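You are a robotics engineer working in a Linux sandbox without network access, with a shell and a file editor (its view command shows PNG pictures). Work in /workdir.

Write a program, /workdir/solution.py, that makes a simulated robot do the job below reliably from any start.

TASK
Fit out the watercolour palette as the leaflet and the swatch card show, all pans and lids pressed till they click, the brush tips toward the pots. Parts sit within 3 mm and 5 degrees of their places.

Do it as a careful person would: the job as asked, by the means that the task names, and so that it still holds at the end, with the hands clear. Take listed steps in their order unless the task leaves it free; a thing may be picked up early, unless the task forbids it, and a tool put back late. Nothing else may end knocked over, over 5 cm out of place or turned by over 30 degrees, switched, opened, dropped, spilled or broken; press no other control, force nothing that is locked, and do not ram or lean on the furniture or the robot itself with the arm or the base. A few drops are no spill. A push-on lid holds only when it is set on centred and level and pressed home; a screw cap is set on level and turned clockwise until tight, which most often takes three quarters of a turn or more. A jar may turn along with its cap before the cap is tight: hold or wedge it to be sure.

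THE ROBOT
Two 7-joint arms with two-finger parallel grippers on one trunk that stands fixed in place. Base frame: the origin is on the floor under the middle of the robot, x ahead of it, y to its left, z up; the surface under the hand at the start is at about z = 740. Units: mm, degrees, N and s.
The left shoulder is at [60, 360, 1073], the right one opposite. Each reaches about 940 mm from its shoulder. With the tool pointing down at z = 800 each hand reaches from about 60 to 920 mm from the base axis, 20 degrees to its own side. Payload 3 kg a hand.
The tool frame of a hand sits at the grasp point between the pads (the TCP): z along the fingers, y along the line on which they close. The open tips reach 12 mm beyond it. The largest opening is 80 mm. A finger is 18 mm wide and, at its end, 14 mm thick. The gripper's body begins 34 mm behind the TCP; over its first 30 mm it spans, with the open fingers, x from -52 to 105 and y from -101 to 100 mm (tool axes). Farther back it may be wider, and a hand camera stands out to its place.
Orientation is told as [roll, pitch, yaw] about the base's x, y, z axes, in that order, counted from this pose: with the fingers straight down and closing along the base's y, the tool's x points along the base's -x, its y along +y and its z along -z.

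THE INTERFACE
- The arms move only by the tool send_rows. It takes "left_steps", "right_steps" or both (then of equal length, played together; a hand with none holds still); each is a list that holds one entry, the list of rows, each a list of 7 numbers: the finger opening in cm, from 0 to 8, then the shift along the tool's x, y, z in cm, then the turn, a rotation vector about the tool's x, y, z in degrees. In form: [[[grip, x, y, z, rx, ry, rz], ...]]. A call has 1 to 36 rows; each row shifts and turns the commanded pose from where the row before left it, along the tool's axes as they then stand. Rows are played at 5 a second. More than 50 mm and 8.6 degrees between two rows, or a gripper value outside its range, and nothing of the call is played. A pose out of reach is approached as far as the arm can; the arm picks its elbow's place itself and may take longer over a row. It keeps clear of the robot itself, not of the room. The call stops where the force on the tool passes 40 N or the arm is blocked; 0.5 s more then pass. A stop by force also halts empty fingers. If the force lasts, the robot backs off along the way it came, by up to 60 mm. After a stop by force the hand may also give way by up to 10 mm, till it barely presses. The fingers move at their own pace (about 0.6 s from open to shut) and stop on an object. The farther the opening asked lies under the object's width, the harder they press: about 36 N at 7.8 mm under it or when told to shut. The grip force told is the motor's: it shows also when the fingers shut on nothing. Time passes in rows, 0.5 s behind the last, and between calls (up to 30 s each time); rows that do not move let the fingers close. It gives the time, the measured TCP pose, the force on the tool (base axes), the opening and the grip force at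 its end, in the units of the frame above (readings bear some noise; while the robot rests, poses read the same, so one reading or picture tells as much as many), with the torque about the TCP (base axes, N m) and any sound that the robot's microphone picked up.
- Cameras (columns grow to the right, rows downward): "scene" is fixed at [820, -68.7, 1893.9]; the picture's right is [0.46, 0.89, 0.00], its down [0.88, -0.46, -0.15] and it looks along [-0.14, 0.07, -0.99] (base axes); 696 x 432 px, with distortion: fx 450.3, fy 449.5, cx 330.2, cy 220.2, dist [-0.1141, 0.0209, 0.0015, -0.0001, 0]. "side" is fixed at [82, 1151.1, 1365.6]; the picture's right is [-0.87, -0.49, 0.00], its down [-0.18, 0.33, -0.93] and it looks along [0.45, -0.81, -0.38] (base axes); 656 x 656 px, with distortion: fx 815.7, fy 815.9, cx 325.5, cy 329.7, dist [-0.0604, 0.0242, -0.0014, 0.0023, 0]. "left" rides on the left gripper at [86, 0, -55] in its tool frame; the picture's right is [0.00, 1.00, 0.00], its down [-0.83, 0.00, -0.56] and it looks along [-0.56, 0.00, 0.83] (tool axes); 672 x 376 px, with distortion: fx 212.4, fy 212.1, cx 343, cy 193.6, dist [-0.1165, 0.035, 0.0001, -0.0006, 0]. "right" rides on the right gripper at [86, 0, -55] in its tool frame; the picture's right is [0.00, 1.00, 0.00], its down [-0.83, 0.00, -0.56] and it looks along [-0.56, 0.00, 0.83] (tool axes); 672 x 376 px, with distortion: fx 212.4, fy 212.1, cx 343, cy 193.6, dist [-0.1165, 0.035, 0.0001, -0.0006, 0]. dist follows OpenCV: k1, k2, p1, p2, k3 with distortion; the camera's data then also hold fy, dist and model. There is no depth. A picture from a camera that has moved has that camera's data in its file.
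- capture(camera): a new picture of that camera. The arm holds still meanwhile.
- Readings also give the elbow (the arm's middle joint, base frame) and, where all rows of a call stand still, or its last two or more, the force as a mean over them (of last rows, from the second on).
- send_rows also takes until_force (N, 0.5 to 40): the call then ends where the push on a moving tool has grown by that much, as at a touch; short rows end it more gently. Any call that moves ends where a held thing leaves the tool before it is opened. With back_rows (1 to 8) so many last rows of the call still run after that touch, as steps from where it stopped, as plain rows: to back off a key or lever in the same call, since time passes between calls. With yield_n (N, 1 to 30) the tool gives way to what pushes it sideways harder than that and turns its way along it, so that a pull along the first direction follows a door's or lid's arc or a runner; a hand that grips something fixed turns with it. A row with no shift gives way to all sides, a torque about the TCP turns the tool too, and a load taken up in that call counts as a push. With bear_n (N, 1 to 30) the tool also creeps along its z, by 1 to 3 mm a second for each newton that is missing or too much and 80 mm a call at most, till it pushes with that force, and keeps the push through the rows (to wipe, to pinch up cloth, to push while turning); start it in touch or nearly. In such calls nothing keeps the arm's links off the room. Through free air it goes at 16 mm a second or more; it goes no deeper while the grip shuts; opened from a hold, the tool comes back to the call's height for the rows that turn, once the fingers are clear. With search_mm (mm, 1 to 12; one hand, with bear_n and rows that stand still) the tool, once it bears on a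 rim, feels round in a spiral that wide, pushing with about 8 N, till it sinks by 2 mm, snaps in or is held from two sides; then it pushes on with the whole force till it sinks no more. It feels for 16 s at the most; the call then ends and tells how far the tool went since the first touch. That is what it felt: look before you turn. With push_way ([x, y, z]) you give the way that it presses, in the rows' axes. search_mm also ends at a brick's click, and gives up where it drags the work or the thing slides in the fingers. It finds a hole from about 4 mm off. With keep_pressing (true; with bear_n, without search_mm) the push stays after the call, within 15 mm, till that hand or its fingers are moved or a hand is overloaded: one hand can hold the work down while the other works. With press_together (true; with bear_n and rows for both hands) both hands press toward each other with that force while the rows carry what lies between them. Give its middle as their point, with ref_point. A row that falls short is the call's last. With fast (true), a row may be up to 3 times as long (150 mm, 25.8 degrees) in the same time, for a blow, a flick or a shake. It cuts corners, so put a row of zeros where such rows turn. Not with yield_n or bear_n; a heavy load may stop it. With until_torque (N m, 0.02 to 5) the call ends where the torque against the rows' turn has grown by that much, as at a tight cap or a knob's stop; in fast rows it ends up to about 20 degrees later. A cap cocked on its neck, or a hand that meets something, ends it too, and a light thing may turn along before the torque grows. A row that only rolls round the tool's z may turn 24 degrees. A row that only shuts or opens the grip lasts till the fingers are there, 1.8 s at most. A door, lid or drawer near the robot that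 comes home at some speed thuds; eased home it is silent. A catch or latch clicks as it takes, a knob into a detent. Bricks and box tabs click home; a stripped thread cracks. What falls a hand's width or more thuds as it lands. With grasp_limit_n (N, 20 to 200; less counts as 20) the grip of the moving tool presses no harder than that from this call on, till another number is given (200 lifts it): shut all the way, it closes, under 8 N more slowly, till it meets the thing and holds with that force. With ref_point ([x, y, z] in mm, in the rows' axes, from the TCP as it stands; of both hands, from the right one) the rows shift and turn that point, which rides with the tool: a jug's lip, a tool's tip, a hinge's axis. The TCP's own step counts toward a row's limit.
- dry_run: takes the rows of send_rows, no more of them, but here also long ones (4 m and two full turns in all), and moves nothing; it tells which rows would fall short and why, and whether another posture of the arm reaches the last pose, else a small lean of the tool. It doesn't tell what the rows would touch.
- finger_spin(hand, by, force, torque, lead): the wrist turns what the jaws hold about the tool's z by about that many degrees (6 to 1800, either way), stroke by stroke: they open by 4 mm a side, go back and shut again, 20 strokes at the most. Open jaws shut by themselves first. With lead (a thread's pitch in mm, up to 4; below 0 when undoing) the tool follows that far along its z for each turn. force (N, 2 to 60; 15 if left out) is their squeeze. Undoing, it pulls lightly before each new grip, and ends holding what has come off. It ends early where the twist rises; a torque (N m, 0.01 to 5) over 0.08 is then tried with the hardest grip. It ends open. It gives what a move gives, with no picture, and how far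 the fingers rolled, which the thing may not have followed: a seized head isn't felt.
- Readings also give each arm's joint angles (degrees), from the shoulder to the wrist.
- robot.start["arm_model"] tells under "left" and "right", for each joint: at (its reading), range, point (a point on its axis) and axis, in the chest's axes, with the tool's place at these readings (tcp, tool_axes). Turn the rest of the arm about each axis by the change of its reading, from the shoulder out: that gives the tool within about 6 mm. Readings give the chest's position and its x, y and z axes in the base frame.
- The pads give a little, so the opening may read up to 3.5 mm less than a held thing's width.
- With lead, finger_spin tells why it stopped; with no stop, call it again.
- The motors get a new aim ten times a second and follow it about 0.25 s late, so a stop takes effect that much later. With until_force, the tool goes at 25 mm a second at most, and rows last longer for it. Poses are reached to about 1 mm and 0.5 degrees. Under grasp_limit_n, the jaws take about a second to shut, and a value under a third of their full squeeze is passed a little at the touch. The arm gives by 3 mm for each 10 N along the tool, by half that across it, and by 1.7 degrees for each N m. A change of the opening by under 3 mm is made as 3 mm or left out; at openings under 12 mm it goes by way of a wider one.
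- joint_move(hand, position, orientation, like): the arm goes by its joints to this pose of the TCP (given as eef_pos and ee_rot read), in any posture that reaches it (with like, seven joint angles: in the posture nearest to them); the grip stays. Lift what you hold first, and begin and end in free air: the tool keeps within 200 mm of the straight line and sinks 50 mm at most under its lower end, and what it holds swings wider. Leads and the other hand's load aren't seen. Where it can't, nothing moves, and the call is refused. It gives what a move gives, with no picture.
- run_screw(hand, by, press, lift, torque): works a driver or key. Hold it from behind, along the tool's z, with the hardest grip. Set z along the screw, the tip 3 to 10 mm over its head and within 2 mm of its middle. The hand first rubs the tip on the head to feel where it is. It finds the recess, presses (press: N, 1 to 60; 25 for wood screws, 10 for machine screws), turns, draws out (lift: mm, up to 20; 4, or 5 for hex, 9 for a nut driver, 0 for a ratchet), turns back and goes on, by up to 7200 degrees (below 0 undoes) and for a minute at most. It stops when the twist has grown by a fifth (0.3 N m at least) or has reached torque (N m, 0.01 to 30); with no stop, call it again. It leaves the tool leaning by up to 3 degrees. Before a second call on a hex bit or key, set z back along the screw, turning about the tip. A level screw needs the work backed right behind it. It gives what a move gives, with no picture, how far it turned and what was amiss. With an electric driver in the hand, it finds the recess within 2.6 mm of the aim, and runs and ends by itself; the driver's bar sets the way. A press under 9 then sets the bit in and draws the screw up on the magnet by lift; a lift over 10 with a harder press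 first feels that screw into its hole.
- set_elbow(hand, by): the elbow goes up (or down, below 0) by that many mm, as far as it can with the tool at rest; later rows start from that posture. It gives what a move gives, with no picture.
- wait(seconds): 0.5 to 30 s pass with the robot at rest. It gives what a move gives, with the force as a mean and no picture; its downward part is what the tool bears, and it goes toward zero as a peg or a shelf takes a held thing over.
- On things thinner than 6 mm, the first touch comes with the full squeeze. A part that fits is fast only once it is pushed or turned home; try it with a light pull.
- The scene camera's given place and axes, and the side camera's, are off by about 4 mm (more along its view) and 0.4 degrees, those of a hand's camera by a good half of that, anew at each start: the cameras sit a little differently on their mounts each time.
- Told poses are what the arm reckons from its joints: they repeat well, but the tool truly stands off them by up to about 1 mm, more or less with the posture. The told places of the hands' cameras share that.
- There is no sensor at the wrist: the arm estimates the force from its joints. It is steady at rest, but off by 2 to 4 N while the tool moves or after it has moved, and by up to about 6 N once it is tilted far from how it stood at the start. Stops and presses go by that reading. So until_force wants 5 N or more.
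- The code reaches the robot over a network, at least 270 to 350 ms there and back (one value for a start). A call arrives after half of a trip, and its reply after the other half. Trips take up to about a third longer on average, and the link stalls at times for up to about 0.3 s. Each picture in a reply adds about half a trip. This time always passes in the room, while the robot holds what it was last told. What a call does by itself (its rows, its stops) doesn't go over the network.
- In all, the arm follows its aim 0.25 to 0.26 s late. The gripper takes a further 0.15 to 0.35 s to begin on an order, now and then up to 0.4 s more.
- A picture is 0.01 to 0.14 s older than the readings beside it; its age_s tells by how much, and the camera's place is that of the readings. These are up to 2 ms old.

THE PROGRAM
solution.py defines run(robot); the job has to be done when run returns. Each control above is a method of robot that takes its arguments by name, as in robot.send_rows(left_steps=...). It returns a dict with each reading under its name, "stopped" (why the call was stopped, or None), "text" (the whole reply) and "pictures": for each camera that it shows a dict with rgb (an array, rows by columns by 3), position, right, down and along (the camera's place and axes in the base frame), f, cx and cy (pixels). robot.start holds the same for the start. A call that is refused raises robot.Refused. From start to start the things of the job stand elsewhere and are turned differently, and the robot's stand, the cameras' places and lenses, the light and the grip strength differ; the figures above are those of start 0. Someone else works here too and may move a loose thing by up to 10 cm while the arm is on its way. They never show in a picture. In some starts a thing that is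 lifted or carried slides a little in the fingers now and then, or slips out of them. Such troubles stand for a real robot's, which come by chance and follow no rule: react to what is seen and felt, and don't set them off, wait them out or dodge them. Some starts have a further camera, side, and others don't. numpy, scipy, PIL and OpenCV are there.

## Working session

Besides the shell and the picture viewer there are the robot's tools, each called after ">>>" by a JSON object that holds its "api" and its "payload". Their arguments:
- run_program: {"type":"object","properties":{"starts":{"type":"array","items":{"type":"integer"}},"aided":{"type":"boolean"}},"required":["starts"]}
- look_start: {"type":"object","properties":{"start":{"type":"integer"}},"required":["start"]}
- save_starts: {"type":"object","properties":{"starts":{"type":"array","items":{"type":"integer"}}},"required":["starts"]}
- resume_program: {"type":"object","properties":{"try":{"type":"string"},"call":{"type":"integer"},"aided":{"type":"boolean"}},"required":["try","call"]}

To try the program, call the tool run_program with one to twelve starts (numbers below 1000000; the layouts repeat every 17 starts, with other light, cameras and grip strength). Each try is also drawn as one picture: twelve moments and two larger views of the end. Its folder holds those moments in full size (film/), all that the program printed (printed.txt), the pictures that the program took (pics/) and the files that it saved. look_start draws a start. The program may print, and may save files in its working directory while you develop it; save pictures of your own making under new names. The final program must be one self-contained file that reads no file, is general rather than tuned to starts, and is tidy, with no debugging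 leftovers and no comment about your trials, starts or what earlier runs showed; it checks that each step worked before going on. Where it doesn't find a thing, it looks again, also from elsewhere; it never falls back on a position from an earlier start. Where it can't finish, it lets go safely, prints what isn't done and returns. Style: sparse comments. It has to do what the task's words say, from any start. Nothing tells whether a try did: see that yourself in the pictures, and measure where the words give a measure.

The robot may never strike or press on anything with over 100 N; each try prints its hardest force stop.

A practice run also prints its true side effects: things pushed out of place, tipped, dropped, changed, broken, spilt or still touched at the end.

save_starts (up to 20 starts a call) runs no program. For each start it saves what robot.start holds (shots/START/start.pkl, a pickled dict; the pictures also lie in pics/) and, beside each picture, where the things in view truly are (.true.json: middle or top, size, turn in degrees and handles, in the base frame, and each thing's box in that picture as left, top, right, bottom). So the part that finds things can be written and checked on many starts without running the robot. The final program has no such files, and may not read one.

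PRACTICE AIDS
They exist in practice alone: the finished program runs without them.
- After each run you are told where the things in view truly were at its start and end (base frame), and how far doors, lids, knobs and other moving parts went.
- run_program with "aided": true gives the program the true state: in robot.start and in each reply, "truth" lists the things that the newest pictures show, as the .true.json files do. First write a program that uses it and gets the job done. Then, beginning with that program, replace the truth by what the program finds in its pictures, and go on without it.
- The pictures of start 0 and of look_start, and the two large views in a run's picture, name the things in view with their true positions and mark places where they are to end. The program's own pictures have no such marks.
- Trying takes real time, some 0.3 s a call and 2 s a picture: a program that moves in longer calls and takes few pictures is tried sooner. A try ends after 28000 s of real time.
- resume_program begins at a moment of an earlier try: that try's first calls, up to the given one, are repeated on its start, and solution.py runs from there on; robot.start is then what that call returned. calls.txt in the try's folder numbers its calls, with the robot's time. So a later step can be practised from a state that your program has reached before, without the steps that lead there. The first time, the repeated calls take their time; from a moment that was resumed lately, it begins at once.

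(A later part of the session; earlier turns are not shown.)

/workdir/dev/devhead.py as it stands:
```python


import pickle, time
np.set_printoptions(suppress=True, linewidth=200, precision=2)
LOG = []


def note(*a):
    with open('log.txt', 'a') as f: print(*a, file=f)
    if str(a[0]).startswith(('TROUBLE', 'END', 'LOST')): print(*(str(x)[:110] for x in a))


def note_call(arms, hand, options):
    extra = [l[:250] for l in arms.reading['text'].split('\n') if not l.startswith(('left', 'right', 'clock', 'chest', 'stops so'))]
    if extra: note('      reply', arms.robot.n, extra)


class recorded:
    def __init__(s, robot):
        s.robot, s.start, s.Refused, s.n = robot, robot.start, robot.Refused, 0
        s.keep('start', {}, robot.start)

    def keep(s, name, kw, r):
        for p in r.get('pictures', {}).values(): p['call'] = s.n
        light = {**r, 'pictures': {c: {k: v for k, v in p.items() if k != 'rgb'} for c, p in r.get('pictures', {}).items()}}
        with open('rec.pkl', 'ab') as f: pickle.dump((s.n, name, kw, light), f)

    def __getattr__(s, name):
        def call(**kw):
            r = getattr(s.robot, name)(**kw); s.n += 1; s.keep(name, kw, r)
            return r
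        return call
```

View /workdir/v/a.png

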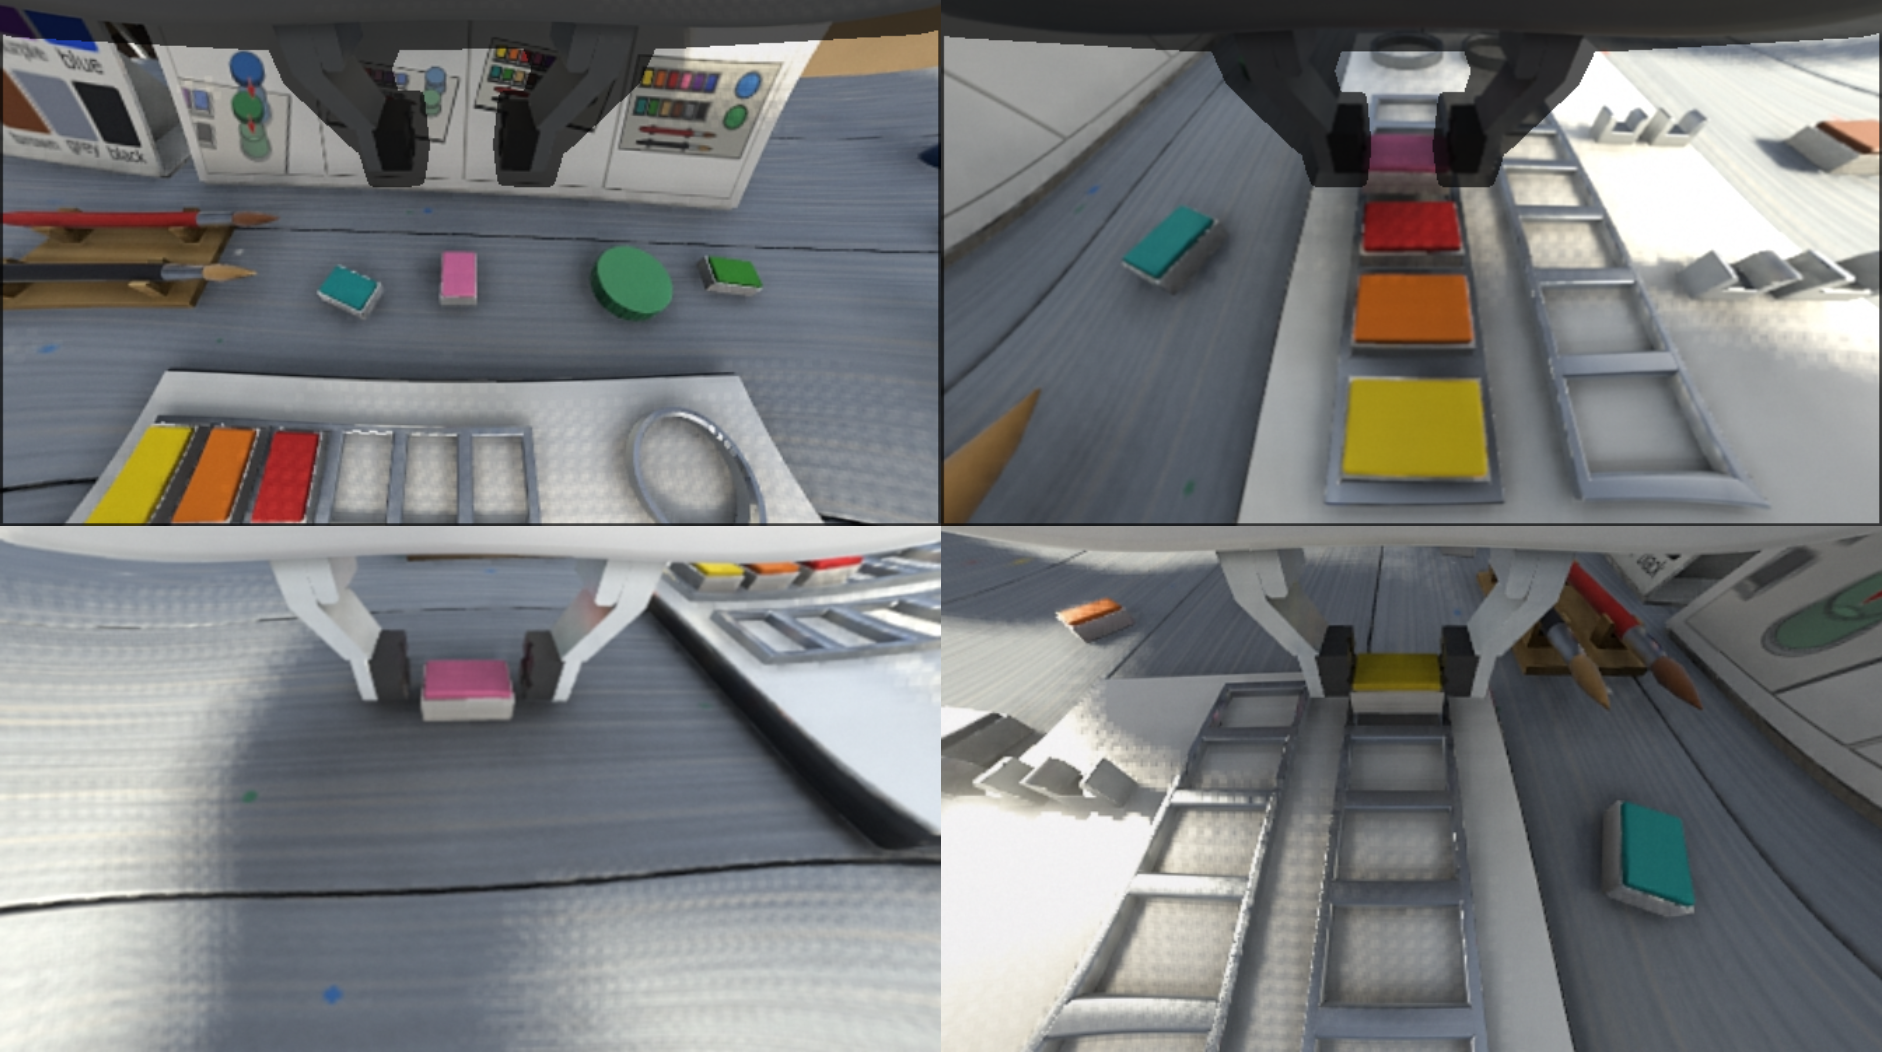

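```bash
cd /workdir; ls; ls src dev runs; wc -l src/*; cat build.sh; cat src/1_model.py src/2_view.py
```

```text
__pycache__
build.sh
dev
pics
runs
shots
solution.py
src
start0
v
dev:
base.py
cal.pkl
col.pkl
devhead.py
e1.py
e2.py
e3.py
e4.py
e5.py
g1.py
g2.py
g3.py
g4.py
geo.py
leaf.pkl
plan.py
rec.py
stands.pkl
t.py
tone.pkl
truth.pkl
util.py
x0.pkl
x1.pkl

runs:
002_start0
003_start0
003_start1
003_start2
004_start3
004_start4
004_start5
004_start6
004_start7
004_start8
004_start9
005_start10
005_start11
005_start12
005_start13
005_start14
005_start15
005_start16
006_start0
007_start0
008_start0
009_start0
010_start0

src:
1_model.py
2_view.py
3_fit.py
4_find.py
5_arms.py
6_room.py
7_bench.py
8_job.py
  190 src/1_model.py
  124 src/2_view.py
  115 src/3_fit.py
  145 src/4_find.py
  124 src/5_arms.py
  149 src/6_room.py
  177 src/7_bench.py
  202 src/8_job.py
 1226 total
#!/bin/sh
# dev build (with logging) unless "final" is given
cd /workdir
if [ "$1" = final ]; then cat src/[0-9]*.py | grep -v '#D$' > ${2:-solution.py}; else cat src/[0-9]*.py dev/devhead.py > solution.py; fi
python -m py_compile ${2:-solution.py}
"""Fits out the watercolour palette: pans row by row, pots, lids, brushes.

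Millimetres and degrees in the base frame. A pose is x, y, z of a thing's foot, its yaw and its tilt about x and y.
The palette's own axes are u (toward the pots) and v (toward the back row).
"""
from dataclasses import dataclass, field, replace
from itertools import islice, product

import cv2
import numpy as np
from scipy.optimize import linear_sum_assignment
from scipy.spatial.transform import Rotation

TABLE = 740.0
HANDS = ('left', 'right')
DOWN = np.diag([-1.0, 1.0, -1.0])
UP = np.array([0.0, 0.0, 1.0])
CAMERA = np.array([86.0, 0.0, -55.0])

# The order of the swatch card, as the leaflet lays it out.
COLOURS = ('yellow', 'orange', 'red', 'pink', 'purple', 'blue', 'teal', 'green', 'beige', 'brown', 'grey', 'black')
WELLS = {c: (-116.0 + 27.0 * (i % 6), 52.5 - 54.0 * (i // 6)) for i, c in enumerate(COLOURS)}
RINGS = {'blue': (97.0, 52.4), 'green': (97.0, -7.6)}
CLIPS = {'red': (-37.0, -46.6), 'black': (-37.0, -74.6)}
PLATE, WALL, RING, CLIP = 12.0, 15.6, 19.0, 25.5
STANDS = {'leaflet': (424.0, 301.0), 'card': (244.0, 154.0)}
SLOPE = np.array([np.sin(0.5), 0.0, np.cos(0.5)])
REST = 13.0
OPEN = 10.0

# Logarithms of red, green and blue, against those of a grey table in the same light.
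TINTS = dict(zip(COLOURS, np.array([
    (0.62, 0.47, -0.93), (0.62, 0.0, -0.98), (0.44, -0.72, -0.79), (0.6, -0.04, 0.23), (-0.09, -0.59, 0.13), (-0.7, -0.39, 0.32),
    (-0.85, 0.12, 0.07), (-0.48, 0.12, -0.73), (0.45, 0.26, -0.11), (-0.08, -0.45, -0.76), (0.02, 0.02, 0.04), (-0.69, -0.73, -0.77)])))


def turn(yaw):
    c, s = np.cos(np.radians(yaw)), np.sin(np.radians(yaw))
    return np.array([[c, -s, 0.0], [s, c, 0.0], [0.0, 0.0, 1.0]])


def rotation(vector):
    return cv2.Rodrigues(np.radians(np.asarray(vector, float)))[0]


def tool_axes(yaw, lean, roll):
    """Lean tips the fingers away from the camera's side, about the line on which they close; roll tips that line."""
    return turn(yaw) @ rotation([0, -lean, 0]) @ rotation([roll, 0, 0]) @ DOWN


def turn_between(axes, other):
    return Rotation.from_matrix(axes.T @ other).as_rotvec(degrees=True)


def wrap(angle, period=360.0):
    return (angle + period / 2) % period - period / 2


def pose_at(x, y, z=TABLE, yaw=0.0):
    return np.array([x, y, z, yaw, 0.0, 0.0])


def axes_of(pose):
    return rotation([pose[4], pose[5], 0]) @ turn(pose[3])


def placed(points, pose):
    return np.asarray(points, float) @ axes_of(pose).T + pose[:3]


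def box(xs, ys, zs):
    return np.array([(x, y, z) for x in xs for y in ys for z in zs], float)


def edge(start, end, spacing, facing=0, bright=0):
    """Rows of an outline: point, tangent, the side from which it shows (1 outer, -1 inner), its brighter side (1 inner)."""
    start, end = np.array(start, float), np.array(end, float)
    length = np.linalg.norm(end - start)
    way = (end - start) / length
    along = np.linspace(0.07 * length, 0.93 * length, max(2, round(length / spacing)))
    return np.array([(*(start + way * t), *way, facing, bright) for t in along])


def polygon(corners, spacing, facing=0, bright=0):
    return np.vstack([edge(corners[i - 1], corners[i], spacing, facing, bright) for i in range(len(corners))])


def rectangle(x, y, z, width, length, spacing, facing=0, bright=0):
    return polygon([(x + i * width / 2, y + j * length / 2, z) for i, j in ((-1, -1), (1, -1), (1, 1), (-1, 1))], spacing, facing, bright)


def circle(x, y, z, radius, count, facing=0, bright=0):
    angles = np.arange(count) * 2 * np.pi / count
    return np.array([(x + radius * c, y + radius * s, z, -s, c, 0, facing, bright) for c, s in zip(np.cos(angles), np.sin(angles))])


def palette_outline():
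    rows = [rectangle(0, 0, PLATE, 285, 180, 3, 0, 1)]
    for v in (52.5, -1.5):
        rows += [rectangle(-48.5, v, WALL, 165.3, 37.4, 4, -1, -1), rectangle(-48.5, v, PLATE, 165.3, 37.4, 4, 1, -1)]
    for u, v in WELLS.values():
        rows += [rectangle(u, v, WALL, 21.1, 31.2, 4, 1, 1), rectangle(u, v, PLATE, 21.1, 31.2, 4, -1, 1)]
    for u, v in RINGS.values():
        rows += [circle(u, v, RING, 24, 40, -1, -1), circle(u, v, PLATE, 24, 40, 1, -1),
                 circle(u, v, RING, 20.6, 40, 1, 1), circle(u, v, PLATE, 20.6, 40, -1, 1)]
    return np.vstack(rows)


def brush_outline():
    """About the point midway between its two supports, with the tip toward x."""
    rows = []
    for s in (-1, 1):
        side = [(-72, 2.5 * s, 5), (-58, 5 * s, 5), (53, 5 * s, 5), (78, 4.3 * s, 5), (88, 4.8 * s, 5), (105, 0.5 * s, 5)]
        rows += [edge(a, b, 3) for a, b in zip(side, side[1:])]
    rows += [edge((x, -half, z), (x, half, z), 0.4) for x, half, z in ((-72.4, 2, 5), (53.6, 3, 9.6), (78.5, 2.5, 9))]
    return np.vstack(rows)


def stand_corners(width, length):
    return np.array([(0, side * width / 2, 2) + SLOPE * up * length for side, up in ((1, 0), (-1, 0), (-1, 1), (1, 1))])


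@dataclass(eq=False)
class Kind:
    name: str
    places: dict
    outline: np.ndarray
    body: np.ndarray      # corners of its hull
    patch: np.ndarray     # points that show its colour
    around: np.ndarray    # points of the table beside it
    period: float         # it looks the same when turned by this much
    grip: float           # the TCP's height over its foot
    seat: float           # its foot's height over the table, in its place
    rim: float            # the height of the rim that it is lowered into
    release: float        # how far the fingers may open there
    press: float
    clicks: bool

    @property
    def height(self):
        return self.body[:, 2].max()


def rings(z, *radii):
    return np.vstack([circle(0, 0, z, radius, 24)[:, :3] for radius in radii])


PALETTE = palette_outline()
PAN = Kind(
    'pan', WELLS,
    np.vstack([rectangle(0, 0, 12, 18, 28.1, 1.2, -1), rectangle(0, 0, 9.8, 18, 28.1, 1.2, 1), rectangle(0, 0, 0, 19, 29, 2.5, 1)]),
    box((-10, 10), (-15, 15), (0, 12)), box(range(-5, 6, 2), range(-9, 10, 2), (12,)), rings(0, 26, 32),
    period=180, grip=17.5, seat=12, rim=WALL, release=7, press=22, clicks=True)
POT = Kind(
    'pot', RINGS,
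    np.vstack([circle(0, 0, 38.2, 20, 80, -1), circle(0, 0, 38.2, 18.2, 80, 1), circle(0, 0, 0, 19.6, 30, 1)]),
    np.vstack([rings(0, 20), rings(38, 20)]), rings(30, 12, 17), rings(0, 45, 52),
    period=15, grip=28, seat=11, rim=RING, release=10, press=10, clicks=False)
LID = Kind(
    'lid', RINGS,
    np.vstack([circle(0, 0, 12.5, 22.3, 90), circle(0, 0, 0, 21.7, 50, 1)]),
    np.vstack([rings(0, 22.3), rings(12.5, 22.3)]), rings(12.5, 8, 15), rings(0, 34, 40),
    period=15, grip=15, seat=41, rim=49, release=9, press=20, clicks=True)
BRUSH = Kind(
    'brush', CLIPS, brush_outline(),
    box((-72.4, 106.5), (-5, 5), (0, 10)), box(range(-55, 50, 5), (-2, 2), (9,)), box(range(70, 125, 5), (-16, 16), (-REST,)),
    period=360, grip=13, seat=18, rim=CLIP, release=4, press=10, clicks=False)
KINDS = (PAN, POT, LID, BRUSH)


@dataclass(eq=False)
class Part:
    kind: Kind
    pose: np.ndarray
    colour: str = None
    looks: list = field(default_factory=list)    # for each picture: its weight, and how badly each colour fits
    inspected: bool = False
    done: bool = False

    @property
    def name(self):
        return f'{self.colour} {self.kind.name}'

    def hull(self):
        return placed(self.kind.body, self.pose)

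    def misfits(self):
        return sum(weight * costs for weight, costs in self.looks) / sum(weight for weight, _ in self.looks)


def finger_hulls(opening):
    hulls = [box((-50, 32), (-105, 105), (-60, -37))]
    for s in (-1, 1):
        y = s * opening / 2
        hulls.append(box((-10, 10), (y - s, y + 15 * s), (-6, 13.5)))
        hulls.append(np.vstack([box((-10, 10), (y + 6 * s, y + 16 * s), (0,)), box((-12, 12), (y + 10 * s, y + 28 * s), (-22,))]))
        hulls.append(box((-12, 12), (y + 4 * s, y + 28 * s), (-45, -22)))
    return hulls


class View:
    """A picture with its camera; mount is a shift and a turn in the camera's axes, and a shift of the whole arm."""

    def __init__(self, picture, mount, hand=None, tool=None, opening=80.0):
        self.rgb = np.asarray(picture['rgb'])[..., :3]
        self.image = cv2.GaussianBlur(self.rgb.astype(np.float32), (0, 0), 0.5)
        self.log = np.log(self.image + 14)
        self.focal = np.array([picture['f'], picture.get('fy', picture['f'])])
        self.centre = np.array([picture['cx'], picture['cy']])
        self.dist = np.asarray(picture.get('dist', np.zeros(5)), float)
        left, _, right = np.linalg.svd(np.array([picture['right'], picture['down'], picture['along']]).T)
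        self.told = np.asarray(picture['position'], float), left @ right
        self.hand = hand
        self.call = picture.get('call')  #D
        self.remount(mount)
        self.free = np.zeros(self.rgb.shape[:2], np.uint8)
        self.free[2:-2, 2:-2] = 1
        if tool is not None:
            for hull in finger_hulls(opening):
                self.cover(hull @ tool[1].T + tool[0], 3)

    def remount(self, mount):
        origin, axes = self.told
        self.origin, self.axes = origin + axes @ mount[:3] + mount[6:], axes @ rotation(mount[3:6])

    def project(self, points):
        d = (points - self.origin) @ self.axes
        depth = np.maximum(d[..., 2], 0.3 * np.hypot(d[..., 0], d[..., 1]) + 1e-6)
        x, y = d[..., 0] / depth, d[..., 1] / depth
        k1, k2, p1, p2, k3 = self.dist
        r2 = x * x + y * y
        scale = 1 + r2 * (k1 + r2 * (k2 + r2 * k3))
        u = x * scale + 2 * p1 * x * y + p2 * (r2 + 2 * x * x)
        v = y * scale + p1 * (r2 + 2 * y * y) + 2 * p2 * x * y
        return np.stack([u, v], -1) * self.focal + self.centre

    def cover(self, corners, margin=2):
        """Leaves out the pixels behind a convex body."""
        blend = np.linspace(0, 1, 7)[:, None, None, None]
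        points = (corners[:, None] * blend + corners[None] * (1 - blend)).reshape(-1, 3)
        points = points[(points - self.origin) @ self.axes[:, 2] > 5]
        if len(points) > 2:
            outline = cv2.convexHull(np.clip(self.project(points), -3000, 3000).round().astype(np.int32))
            cv2.fillConvexPoly(self.free, outline, 0)
            cv2.polylines(self.free, [outline], True, 0, 2 * margin)

    def pick(self, image, pixels, mode=cv2.INTER_LINEAR):
        pixels = np.asarray(pixels, np.float32)
        if not pixels.size:
            return np.zeros(pixels.shape[:-1] + image.shape[2:], image.dtype)
        flat = pixels.reshape(-1, pixels.shape[-2], 2)
        out = cv2.remap(image, flat, None, mode, borderMode=cv2.BORDER_CONSTANT)
        return out.reshape(pixels.shape[:-1] + image.shape[2:])

    def sees(self, pixels):
        return self.pick(self.free, pixels, cv2.INTER_NEAREST) > 0

    def sharpness(self, points):
        """Pixels for each millimetre of a level surface, the poorer way."""
        d = points - self.origin
        reach = np.linalg.norm(d, axis=-1)
        return self.focal[0] * np.abs(d[..., 2]) / reach ** 2


class Map:
    """Top view, at one height, of a piece of the table: edges (their angle doubled) and colours of several views."""

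    def __init__(self, views, low, high, z, step=1.0):
        self.low, self.step = np.array(low[:2], float), step
        xs, ys = (np.arange(low[i], high[i], step, dtype=np.float32) for i in (0, 1))
        self.grid = np.stack([*np.meshgrid(xs, ys, indexing='ij'), np.full((len(xs), len(ys)), z, np.float32)], -1)
        shape = self.grid.shape[:2]
        self.edges, self.colour, self.weight = np.zeros(shape + (2,), np.float32), np.zeros(shape + (3,), np.float32), np.zeros(shape, np.float32)
        for view in views:
            self.add(view)
        self.edges /= self.weight[..., None] + 0.01
        self.colour /= self.weight[..., None] + 1e-6

    def add(self, view):
        coarse = self.grid[::8, ::8]
        rows, columns = np.nonzero(view.sees(view.project(coarse)) & (view.sharpness(coarse) > 0.25))
        if not len(rows):
            return
        part = np.s_[max(0, 8 * rows.min() - 8):8 * rows.max() + 9, max(0, 8 * columns.min() - 8):8 * columns.max() + 9]
        pixels = view.project(self.grid[part])
        weight = np.clip(view.sharpness(self.grid[part]) - 0.25, 0, 0.7) ** 2 * view.sees(pixels)
        weight = cv2.erode(weight.astype(np.float32), np.ones((3, 3), np.uint8))
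        image = cv2.GaussianBlur(view.pick(view.log, pixels), (0, 0), 0.7)
        gx, gy = cv2.Sobel(image, -1, 0, 1) / 8, cv2.Sobel(image, -1, 1, 0) / 8
        edges = np.stack([(gx * gx - gy * gy).mean(2), (2 * gx * gy).mean(2)], -1)
        edges /= np.linalg.norm(edges, axis=2, keepdims=True) + 0.04 ** 2
        self.edges[part] += edges * weight[..., None]
        self.colour[part] += image * weight[..., None]
        self.weight[part] += weight

    def kernel(self, points, values):
        cells = points[:, :2] / self.step
        half = int(np.abs(cells).max()) + 2
        kernel = np.zeros((2 * half + 1, 2 * half + 1), np.float32)
        base = np.floor(cells).astype(int)
        for corner in ((0, 0), (0, 1), (1, 0), (1, 1)):
            share = np.prod(1 - np.abs(cells - base - corner), axis=1)
            np.add.at(kernel, tuple((base + corner + half).T), values * share / len(points))
        return kernel

    def mean(self, image, points, values=1.0):
        return cv2.filter2D(image, -1, self.kernel(points, values), borderType=cv2.BORDER_CONSTANT)

    def support(self, points, tangents):
        """For each place of an outline, how well the edges run along it."""
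        doubled = 2 * np.arctan2(tangents[:, 1], tangents[:, 0])
        return -self.mean(self.edges[..., 0], points, np.cos(doubled)) - self.mean(self.edges[..., 1], points, np.sin(doubled))
```

```bash
cd /workdir; cat src/3_fit.py src/4_find.py
```

```text
class Trace:
    """How strong an edge one picture has at each offset across each visible point of an outline."""
    STEP = 0.25

    def __init__(self, view, outline, pose, reach):
        points, tangents = placed(outline[:, :3], pose), outline[:, 3:6] @ axes_of(pose).T
        rays = view.origin - points
        facing = outline[:, 6] * np.einsum('ij,ij->i', np.cross(tangents, axes_of(pose)[:, 2]), rays) / np.linalg.norm(rays, axis=1)
        pixels = view.project(points)
        ways = view.project(points + 0.2 * tangents) - pixels
        keep = view.sees(pixels) & ((outline[:, 6] == 0) | (facing > 0.08))
        self.view, self.outline, self.points, self.pixels = view, outline[keep], outline[keep, :3], pixels[keep]
        ways = ways[keep] / np.linalg.norm(ways[keep], axis=1, keepdims=True)
        self.normals = ways[:, ::-1] * [1, -1]
        self.offsets = np.arange(-reach, reach + 0.01, self.STEP)
        self.strength = np.zeros((len(ways), len(self.offsets)), np.float32)
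        if len(ways):
            across = self.pixels[:, None] + self.normals[:, None] * self.offsets[:, None]
            samples = [view.pick(view.image, across + ways[:, None] * k, cv2.INTER_CUBIC) for k in (-1.2, 0, 1.2)]
            profile = sum(samples) / 3
            slope = cv2.GaussianBlur(np.gradient(profile, self.STEP, axis=1), (7, 1), 1.3)
            slant = (samples[2] - samples[0]) / 2.4
            bright = self.outline[:, 7:8]
            strength = np.where(bright, bright * slope.mean(2), np.sqrt((slope ** 2).mean(2)))
            strength -= 0.5 * cv2.GaussianBlur(np.sqrt((slant ** 2).mean(2)), (7, 1), 1.5)
            self.strength = np.maximum(strength, 0) / (profile.mean((1, 2))[:, None] + 30) * view.sees(across)
        self.rows = np.arange(len(ways))

    def shifts(self, pose):
        return np.einsum('ij,ij->i', self.view.project(placed(self.points, pose)) - self.pixels, self.normals)

    def support(self, shifts):
        cells = np.clip(np.rint((shifts - self.offsets[0]) / self.STEP).astype(int), 0, len(self.offsets) - 1)
        strength = self.strength[self.rows, cells]
        return strength / (strength + 0.04)

    def nearest(self, shifts, width):
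        """The offset of the likeliest edge for each point, and its weight."""
        s = self.strength
        peak = np.zeros(s.shape, bool)
        peak[:, 1:-1] = (s[:, 1:-1] > s[:, :-2]) & (s[:, 1:-1] >= s[:, 2:]) & (s[:, :-2] > 0) & (s[:, 2:] > 0)
        likely = peak * s ** 2 / (s ** 2 + 0.025 ** 2) / (1 + ((self.offsets - shifts[:, None]) / width) ** 2) ** 2
        best = np.clip(likely.argmax(1), 1, len(self.offsets) - 2)
        before, at, after = (s[self.rows, best + k] for k in (-1, 0, 1))
        offsets = self.offsets[best] + self.STEP * np.clip((after - before) / (4 * at - 2 * before - 2 * after + 1e-9), -0.5, 0.5)
        return offsets, likely[self.rows, best]


def settle(traces, shifts, values, prior, spread, widest=2.5):
    """Robust least squares of the values that move the outlines; shifts(values) lists them for each trace."""
    free = np.flatnonzero(spread)
    base = shifts(values)
    slopes = np.stack([np.concatenate(shifts(values + 0.02 * np.eye(len(values))[i])) - np.concatenate(base) for i in free], 1) / 0.02
    splits = np.cumsum([len(b) for b in base])[:-1]
    base, change = np.concatenate(base), np.zeros(len(free))
    stiffness = 1 / np.asarray(spread, float)[free] ** 2
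    for width in np.maximum(widest * 0.8 ** np.arange(7), 1.0):
        found = [t.nearest(s, width) for t, s in zip(traces, np.split(base + slopes @ change, splits))]
        offsets, weights = (np.concatenate(part) for part in zip(*found))
        weighted = slopes.T * weights
        change = np.linalg.solve(weighted @ slopes + np.diag(stiffness), weighted @ (offsets - base) + stiffness * (prior - values)[free])
    values = values.copy()
    values[free] += change
    return values


def fit(views, outline, pose, spread, search=None):
    """The pose that lays an outline on the pictures' edges, and the share of it that they bear out, the poorer way.

    Spread tells how far each number of the pose may be off. Search is a range along the thing's x and y, and of its yaw,
    that is tried throughout.
    """
    pose = np.array(pose, float)
    if search:
        size = np.linalg.norm(outline[:, :2], axis=1).max()
        fine = max(0.7, max(search[:2]) / 12)
        steps = box(*(np.linspace(-r, r, 1 + 2 * int(np.ceil(r * k / fine))) for r, k in zip(search, (1, 1, np.radians(size)))))
        steps[:, :2] = steps[:, :2] @ turn(pose[3])[:2, :2].T
        score = np.zeros(len(steps))
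        for view in views:
            pixels = view.focal[0] / np.linalg.norm(view.origin - pose[:3]) * (max(search[:2]) + np.radians(size * search[2]))
            trace = Trace(view, outline[::1 + len(outline) // 300], pose, 3 + round(pixels))
            slopes = np.stack([trace.shifts(pose + np.eye(6)[i]) for i in (0, 1, 3)])
            score += trace.support(steps @ slopes).sum(1)
        pose[[0, 1, 3]] += steps[score.argmax()]
    prior = pose.copy()
    for _ in range(2):
        traces = [Trace(view, outline, pose, 4) for view in views]
        pose = settle(traces, lambda p: [t.shifts(p) for t in traces], pose, prior, spread)
    weights = np.concatenate([t.nearest(t.shifts(pose), 1.5)[1] for t in traces])
    lengthwise = np.abs(np.concatenate([t.outline[:, 4] for t in traces])) < 0.7
    return pose, min(float(weights[way].sum()) / max(way.sum(), 12) for way in (lengthwise, ~lengthwise))


def calibrate(views, palette, known):
    """Corrects each hand's camera mount and told place, so that all views agree on the palette."""
    values, prior = np.concatenate([palette, *known.values()]), np.concatenate([palette, np.zeros(18)])
    spread = np.array([20, 20, 0, 5, 0, 0] + 2 * [0.6, 0.6, 1.0, 0.1, 0.1, 0.1, 0.3, 0.3, 0.15])

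    def mounts(values):
        return dict(zip(HANDS, values[6:].reshape(2, 9)))

    def shifts(values):
        for trace in traces:
            trace.view.remount(mounts(values)[trace.view.hand])
        return [trace.shifts(values[:6]) for trace in traces]

    plate = rectangle(0, 0, PLATE, 285, 180, 5, 0, 1)
    for outline, reach in ((plate, 10), (plate, 6), (PALETTE, 4), (PALETTE, 4)):
        traces = [Trace(view, outline, values[:6], reach) for view in views]
        values = settle(traces, shifts, values, prior, spread, 0.6 * reach)
        shifts(values)
    return values[:6], mounts(values)


LOW, HIGH = (290, -630), (1000, 630)


def turned_support(plan, outline, yaw):
    return plan.support(outline[:, :3] @ turn(yaw).T, outline[:, 3:6] @ turn(yaw).T)


def best_turn(scores, yaws):
    best, which = None, None
    for yaw, score in zip(yaws, scores):
        best, which = (score, np.full(score.shape, yaw, np.float32)) if best is None else (np.maximum(best, score), np.where(score > best, yaw, which))
    return best, which


def peaks(score, least, apart, most):
    score = np.array(score, np.float32)
    cells = []
    while len(cells) < most and score.max() > least:
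        cells.append(np.unravel_index(score.argmax(), score.shape))
        cv2.circle(score, (int(cells[-1][1]), int(cells[-1][0])), apart, least - 1, -1)
    return cells


def find_palette(views):
    plan = Map(views, LOW, HIGH, TABLE + 13, 3.0)
    yaws = np.arange(0, 180, 2.0)
    plate = rectangle(0, 0, 0, 286, 181, 3)
    score, yaw = best_turn((turned_support(plan, plate, a) for a in yaws), yaws)
    fits = [fit(views, PALETTE, pose_at(*plan.grid[cell][:2], TABLE, yaw[cell] + half), (5, 5, 0, 2, 0, 0), (3, 3, 1.2))
            for cell in peaks(score, 0.1, 10, 2) for half in (0, 180)]
    return max(fits, key=lambda f: f[1], default=(None, 0))


def contrast_pairs(name):
    """Pairs of points in a stand's face, the first paler than the second: those above each other, those side by side."""
    width, length = STANDS[name]
    above = [((y, up + 6 * way), (y, up - 8 * way)) for y in np.linspace(-0.46, 0.46, 9) * width for up, way in ((0, 1), (length, -1))]
    beside = [((s * (width / 2 - 5), up), (s * (width / 2 + 8), up)) for s in (-1, 1) for up in np.linspace(0.1, 0.9, 6) * length]
    if name == 'card':
        swatches = {c: (37.8 * (2.5 - i % 6), 104 - 61 * (i // 6)) for i, c in enumerate(COLOURS)}
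        above += [((y, up + 27 * way), (y, up + 12 * way)) for y, up in swatches.values() for way in (-1, 1)]
        beside += 2 * [(swatches[a], swatches[b]) for a, b in (('pink', 'red'), ('pink', 'purple'), ('beige', 'green'),
                                                              ('beige', 'brown'), ('grey', 'brown'), ('grey', 'black'))]
    return [pairs[..., :1] * [0, 1, 0] + pairs[..., 1:] * SLOPE + 2 * UP for pairs in (np.array(above), np.array(beside))]


def find_stand(views, name):
    step, rim = 5.0, 56
    xs, ys = np.arange(700 - step * rim, 1080 + step * rim, step), np.arange(-500 - step * rim, 700 + step * rim, step)
    groups = contrast_pairs(name)
    whites = [np.where(v.free, cv2.GaussianBlur(v.log.min(2), (0, 0), 0.8), np.nan) for v in views]
    layers = {}
    for z in np.unique(np.vstack(groups)[..., 2]):
        grid = np.stack(np.meshgrid(xs, ys, [TABLE + z], indexing='ij'), -1)[:, :, 0]
        pixels = [v.project(grid) for v in views]
        layers[z] = np.stack([np.where(v.sees(p), v.pick(w, p), np.nan) for v, w, p in zip(views, whites, pixels)])

    def seen(point):
        i, j = np.rint(point[:2] / step).astype(int) + rim
        return layers[point[2]][:, i:i + len(xs) - 2 * rim, j:j + len(ys) - 2 * rim]

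    def contrast(yaw):
        means = [np.mean([np.nansum(np.clip(seen(a) - seen(b), -0.12, 0.12), 0) for a, b in pairs @ turn(yaw).T], 0) for pairs in groups]
        return np.min(means, 0) + np.mean(means, 0) / 2

    yaws = np.arange(-40, 41, 2.0)
    score, yaw = best_turn(map(contrast, yaws), yaws)
    outline = polygon(stand_corners(*STANDS[name]), 6, 0, 1)
    by_hand = [v for v in views if v.hand]
    fits = [fit(by_hand, outline, pose_at(xs[i + rim], ys[j + rim], TABLE, yaw[i, j]), (5, 5, 0, 2, 0, 0), (9, 12, 2))
            for i, j in peaks(score, 0, 8, 6)]
    return max(fits, key=lambda f: f[1], default=(None, 0))


def nearest_views(views, place, count):
    seeing = [v for v in views if v.sees(v.project(np.array([[place]]))).all()]
    return sorted(seeing, key=lambda v: -v.sharpness(place))[:count]


def closed_support(plan, pieces, yaw=0.0):
    """High only where every piece of an outline has its edge."""
    supports = np.stack([turned_support(plan, piece, yaw) for piece in pieces])
    return (supports.min(0) + supports.mean(0)) / 2


def brush_support(plan, yaw):
    """Two long edges that lead to a tip browner than what is round it."""
    brown = plan.colour[..., 0] - plan.colour[..., 2]
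    tip, *others = (plan.mean(brown, box(range(start, start + 15, 2), (y,), (0,)) @ turn(yaw).T)
                    for start, y in ((83, 0), (83, 11), (83, -11), (59, 0)))
    sides = closed_support(plan, [edge((-65, y, 0), (95, y, 0), 2) for y in (-5, 5)], yaw)
    return np.minimum(sides, 2 * (tip - np.max(others, 0)))


def candidates(views, kind, low, high, foot):
    plan = Map(views, low, high, foot + (5 if kind is BRUSH else kind.height), 2.0 if kind is BRUSH else 1.0)
    if kind is BRUSH:
        yaws = np.arange(0, 360, 4.0)
        scores = (brush_support(plan, yaw) for yaw in yaws)
    elif kind is PAN:
        corners = [(-9.4, -14.4, 0), (9.4, -14.4, 0), (9.4, 14.4, 0), (-9.4, 14.4, 0)]
        yaws = np.arange(0, 180, 7.5)
        scores = (closed_support(plan, [edge(corners[i - 1], corners[i], 1) for i in range(4)], yaw) for yaw in yaws)
    else:
        yaws, scores = [0.0], [closed_support(plan, np.split(circle(0, 0, 0, 22.3 if kind is LID else 19, 120), 4))]
    score, yaw = best_turn(scores, yaws)
    return [(pose_at(*plan.grid[cell][:2], foot, yaw[cell]), score[cell]) for cell in peaks(score, 0.08, 10, 60 if kind is PAN else 12)]


def note_colour(part, view):
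    """Weighs the part's tint against each colour, allowing for shade and for colours washed out by the sun."""
    patch, around = (view.project(placed(points, part.pose)) for points in (part.kind.patch, part.kind.around))
    patch, around = patch[view.sees(patch)], around[view.sees(around)]
    if len(patch) < 12 or len(around) < 8:
        return
    colour, table = np.median(view.pick(view.image, patch), 0), view.pick(view.log, around)
    uneven, glare = table.mean(1).std(), np.clip((colour.max() - 150) / 80, 0, 1)
    tints, wash = np.array([TINTS[c] for c in part.kind.places])[:, None], np.geomspace(0.1, 1.4, 30)[:, None]
    off = np.log(colour + 14) - np.median(table, 0) - wash * (tints + 0.5 * (1 - wash) * (tints.max(2, keepdims=True) > 0.3))
    misfit = (3 * off.var(2) / (0.05 + 0.15 * uneven + 0.04 * glare) ** 2 + 2 * np.log1p((off.mean(2) / (0.1 + uneven)) ** 2)
              + (np.log(wash[:, 0]) / (0.2 + 0.8 * glare)) ** 2)
    part.looks.append((min(view.sharpness(part.pose[:3]), 1.0), 3 * np.log1p(misfit.min(1) / 3)))


def overlap(part, other):
    return cv2.intersectConvexConvex(*(cv2.convexHull(p.hull()[:, :2].astype(np.float32)) for p in (part, other)))[0]


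def sightings(views, kind, low, high, foot):
    """What looks like a part of this kind, each with how sure that is, the surest first."""
    found = []
    for pose, support in candidates(views, kind, low, high, foot):
        near = nearest_views(views, pose[:3], 4)
        if near:
            turning = {PAN: 5, BRUSH: 2}.get(kind, 0)
            pose, share = fit(near, kind.outline, pose, (2, 2, 0, turning, 0, 0), (8 if kind is BRUSH else 3, 3, turning / 2))
            part = Part(kind, pose)
            for view in near:
                note_colour(part, view)
            if part.looks:
                found.append((support + share - 0.04 * part.misfits().min(), part))
                part.dbg = np.round([support, share, part.misfits().min()], 2)  #D
    return sorted(found, key=lambda f: -f[0])
```

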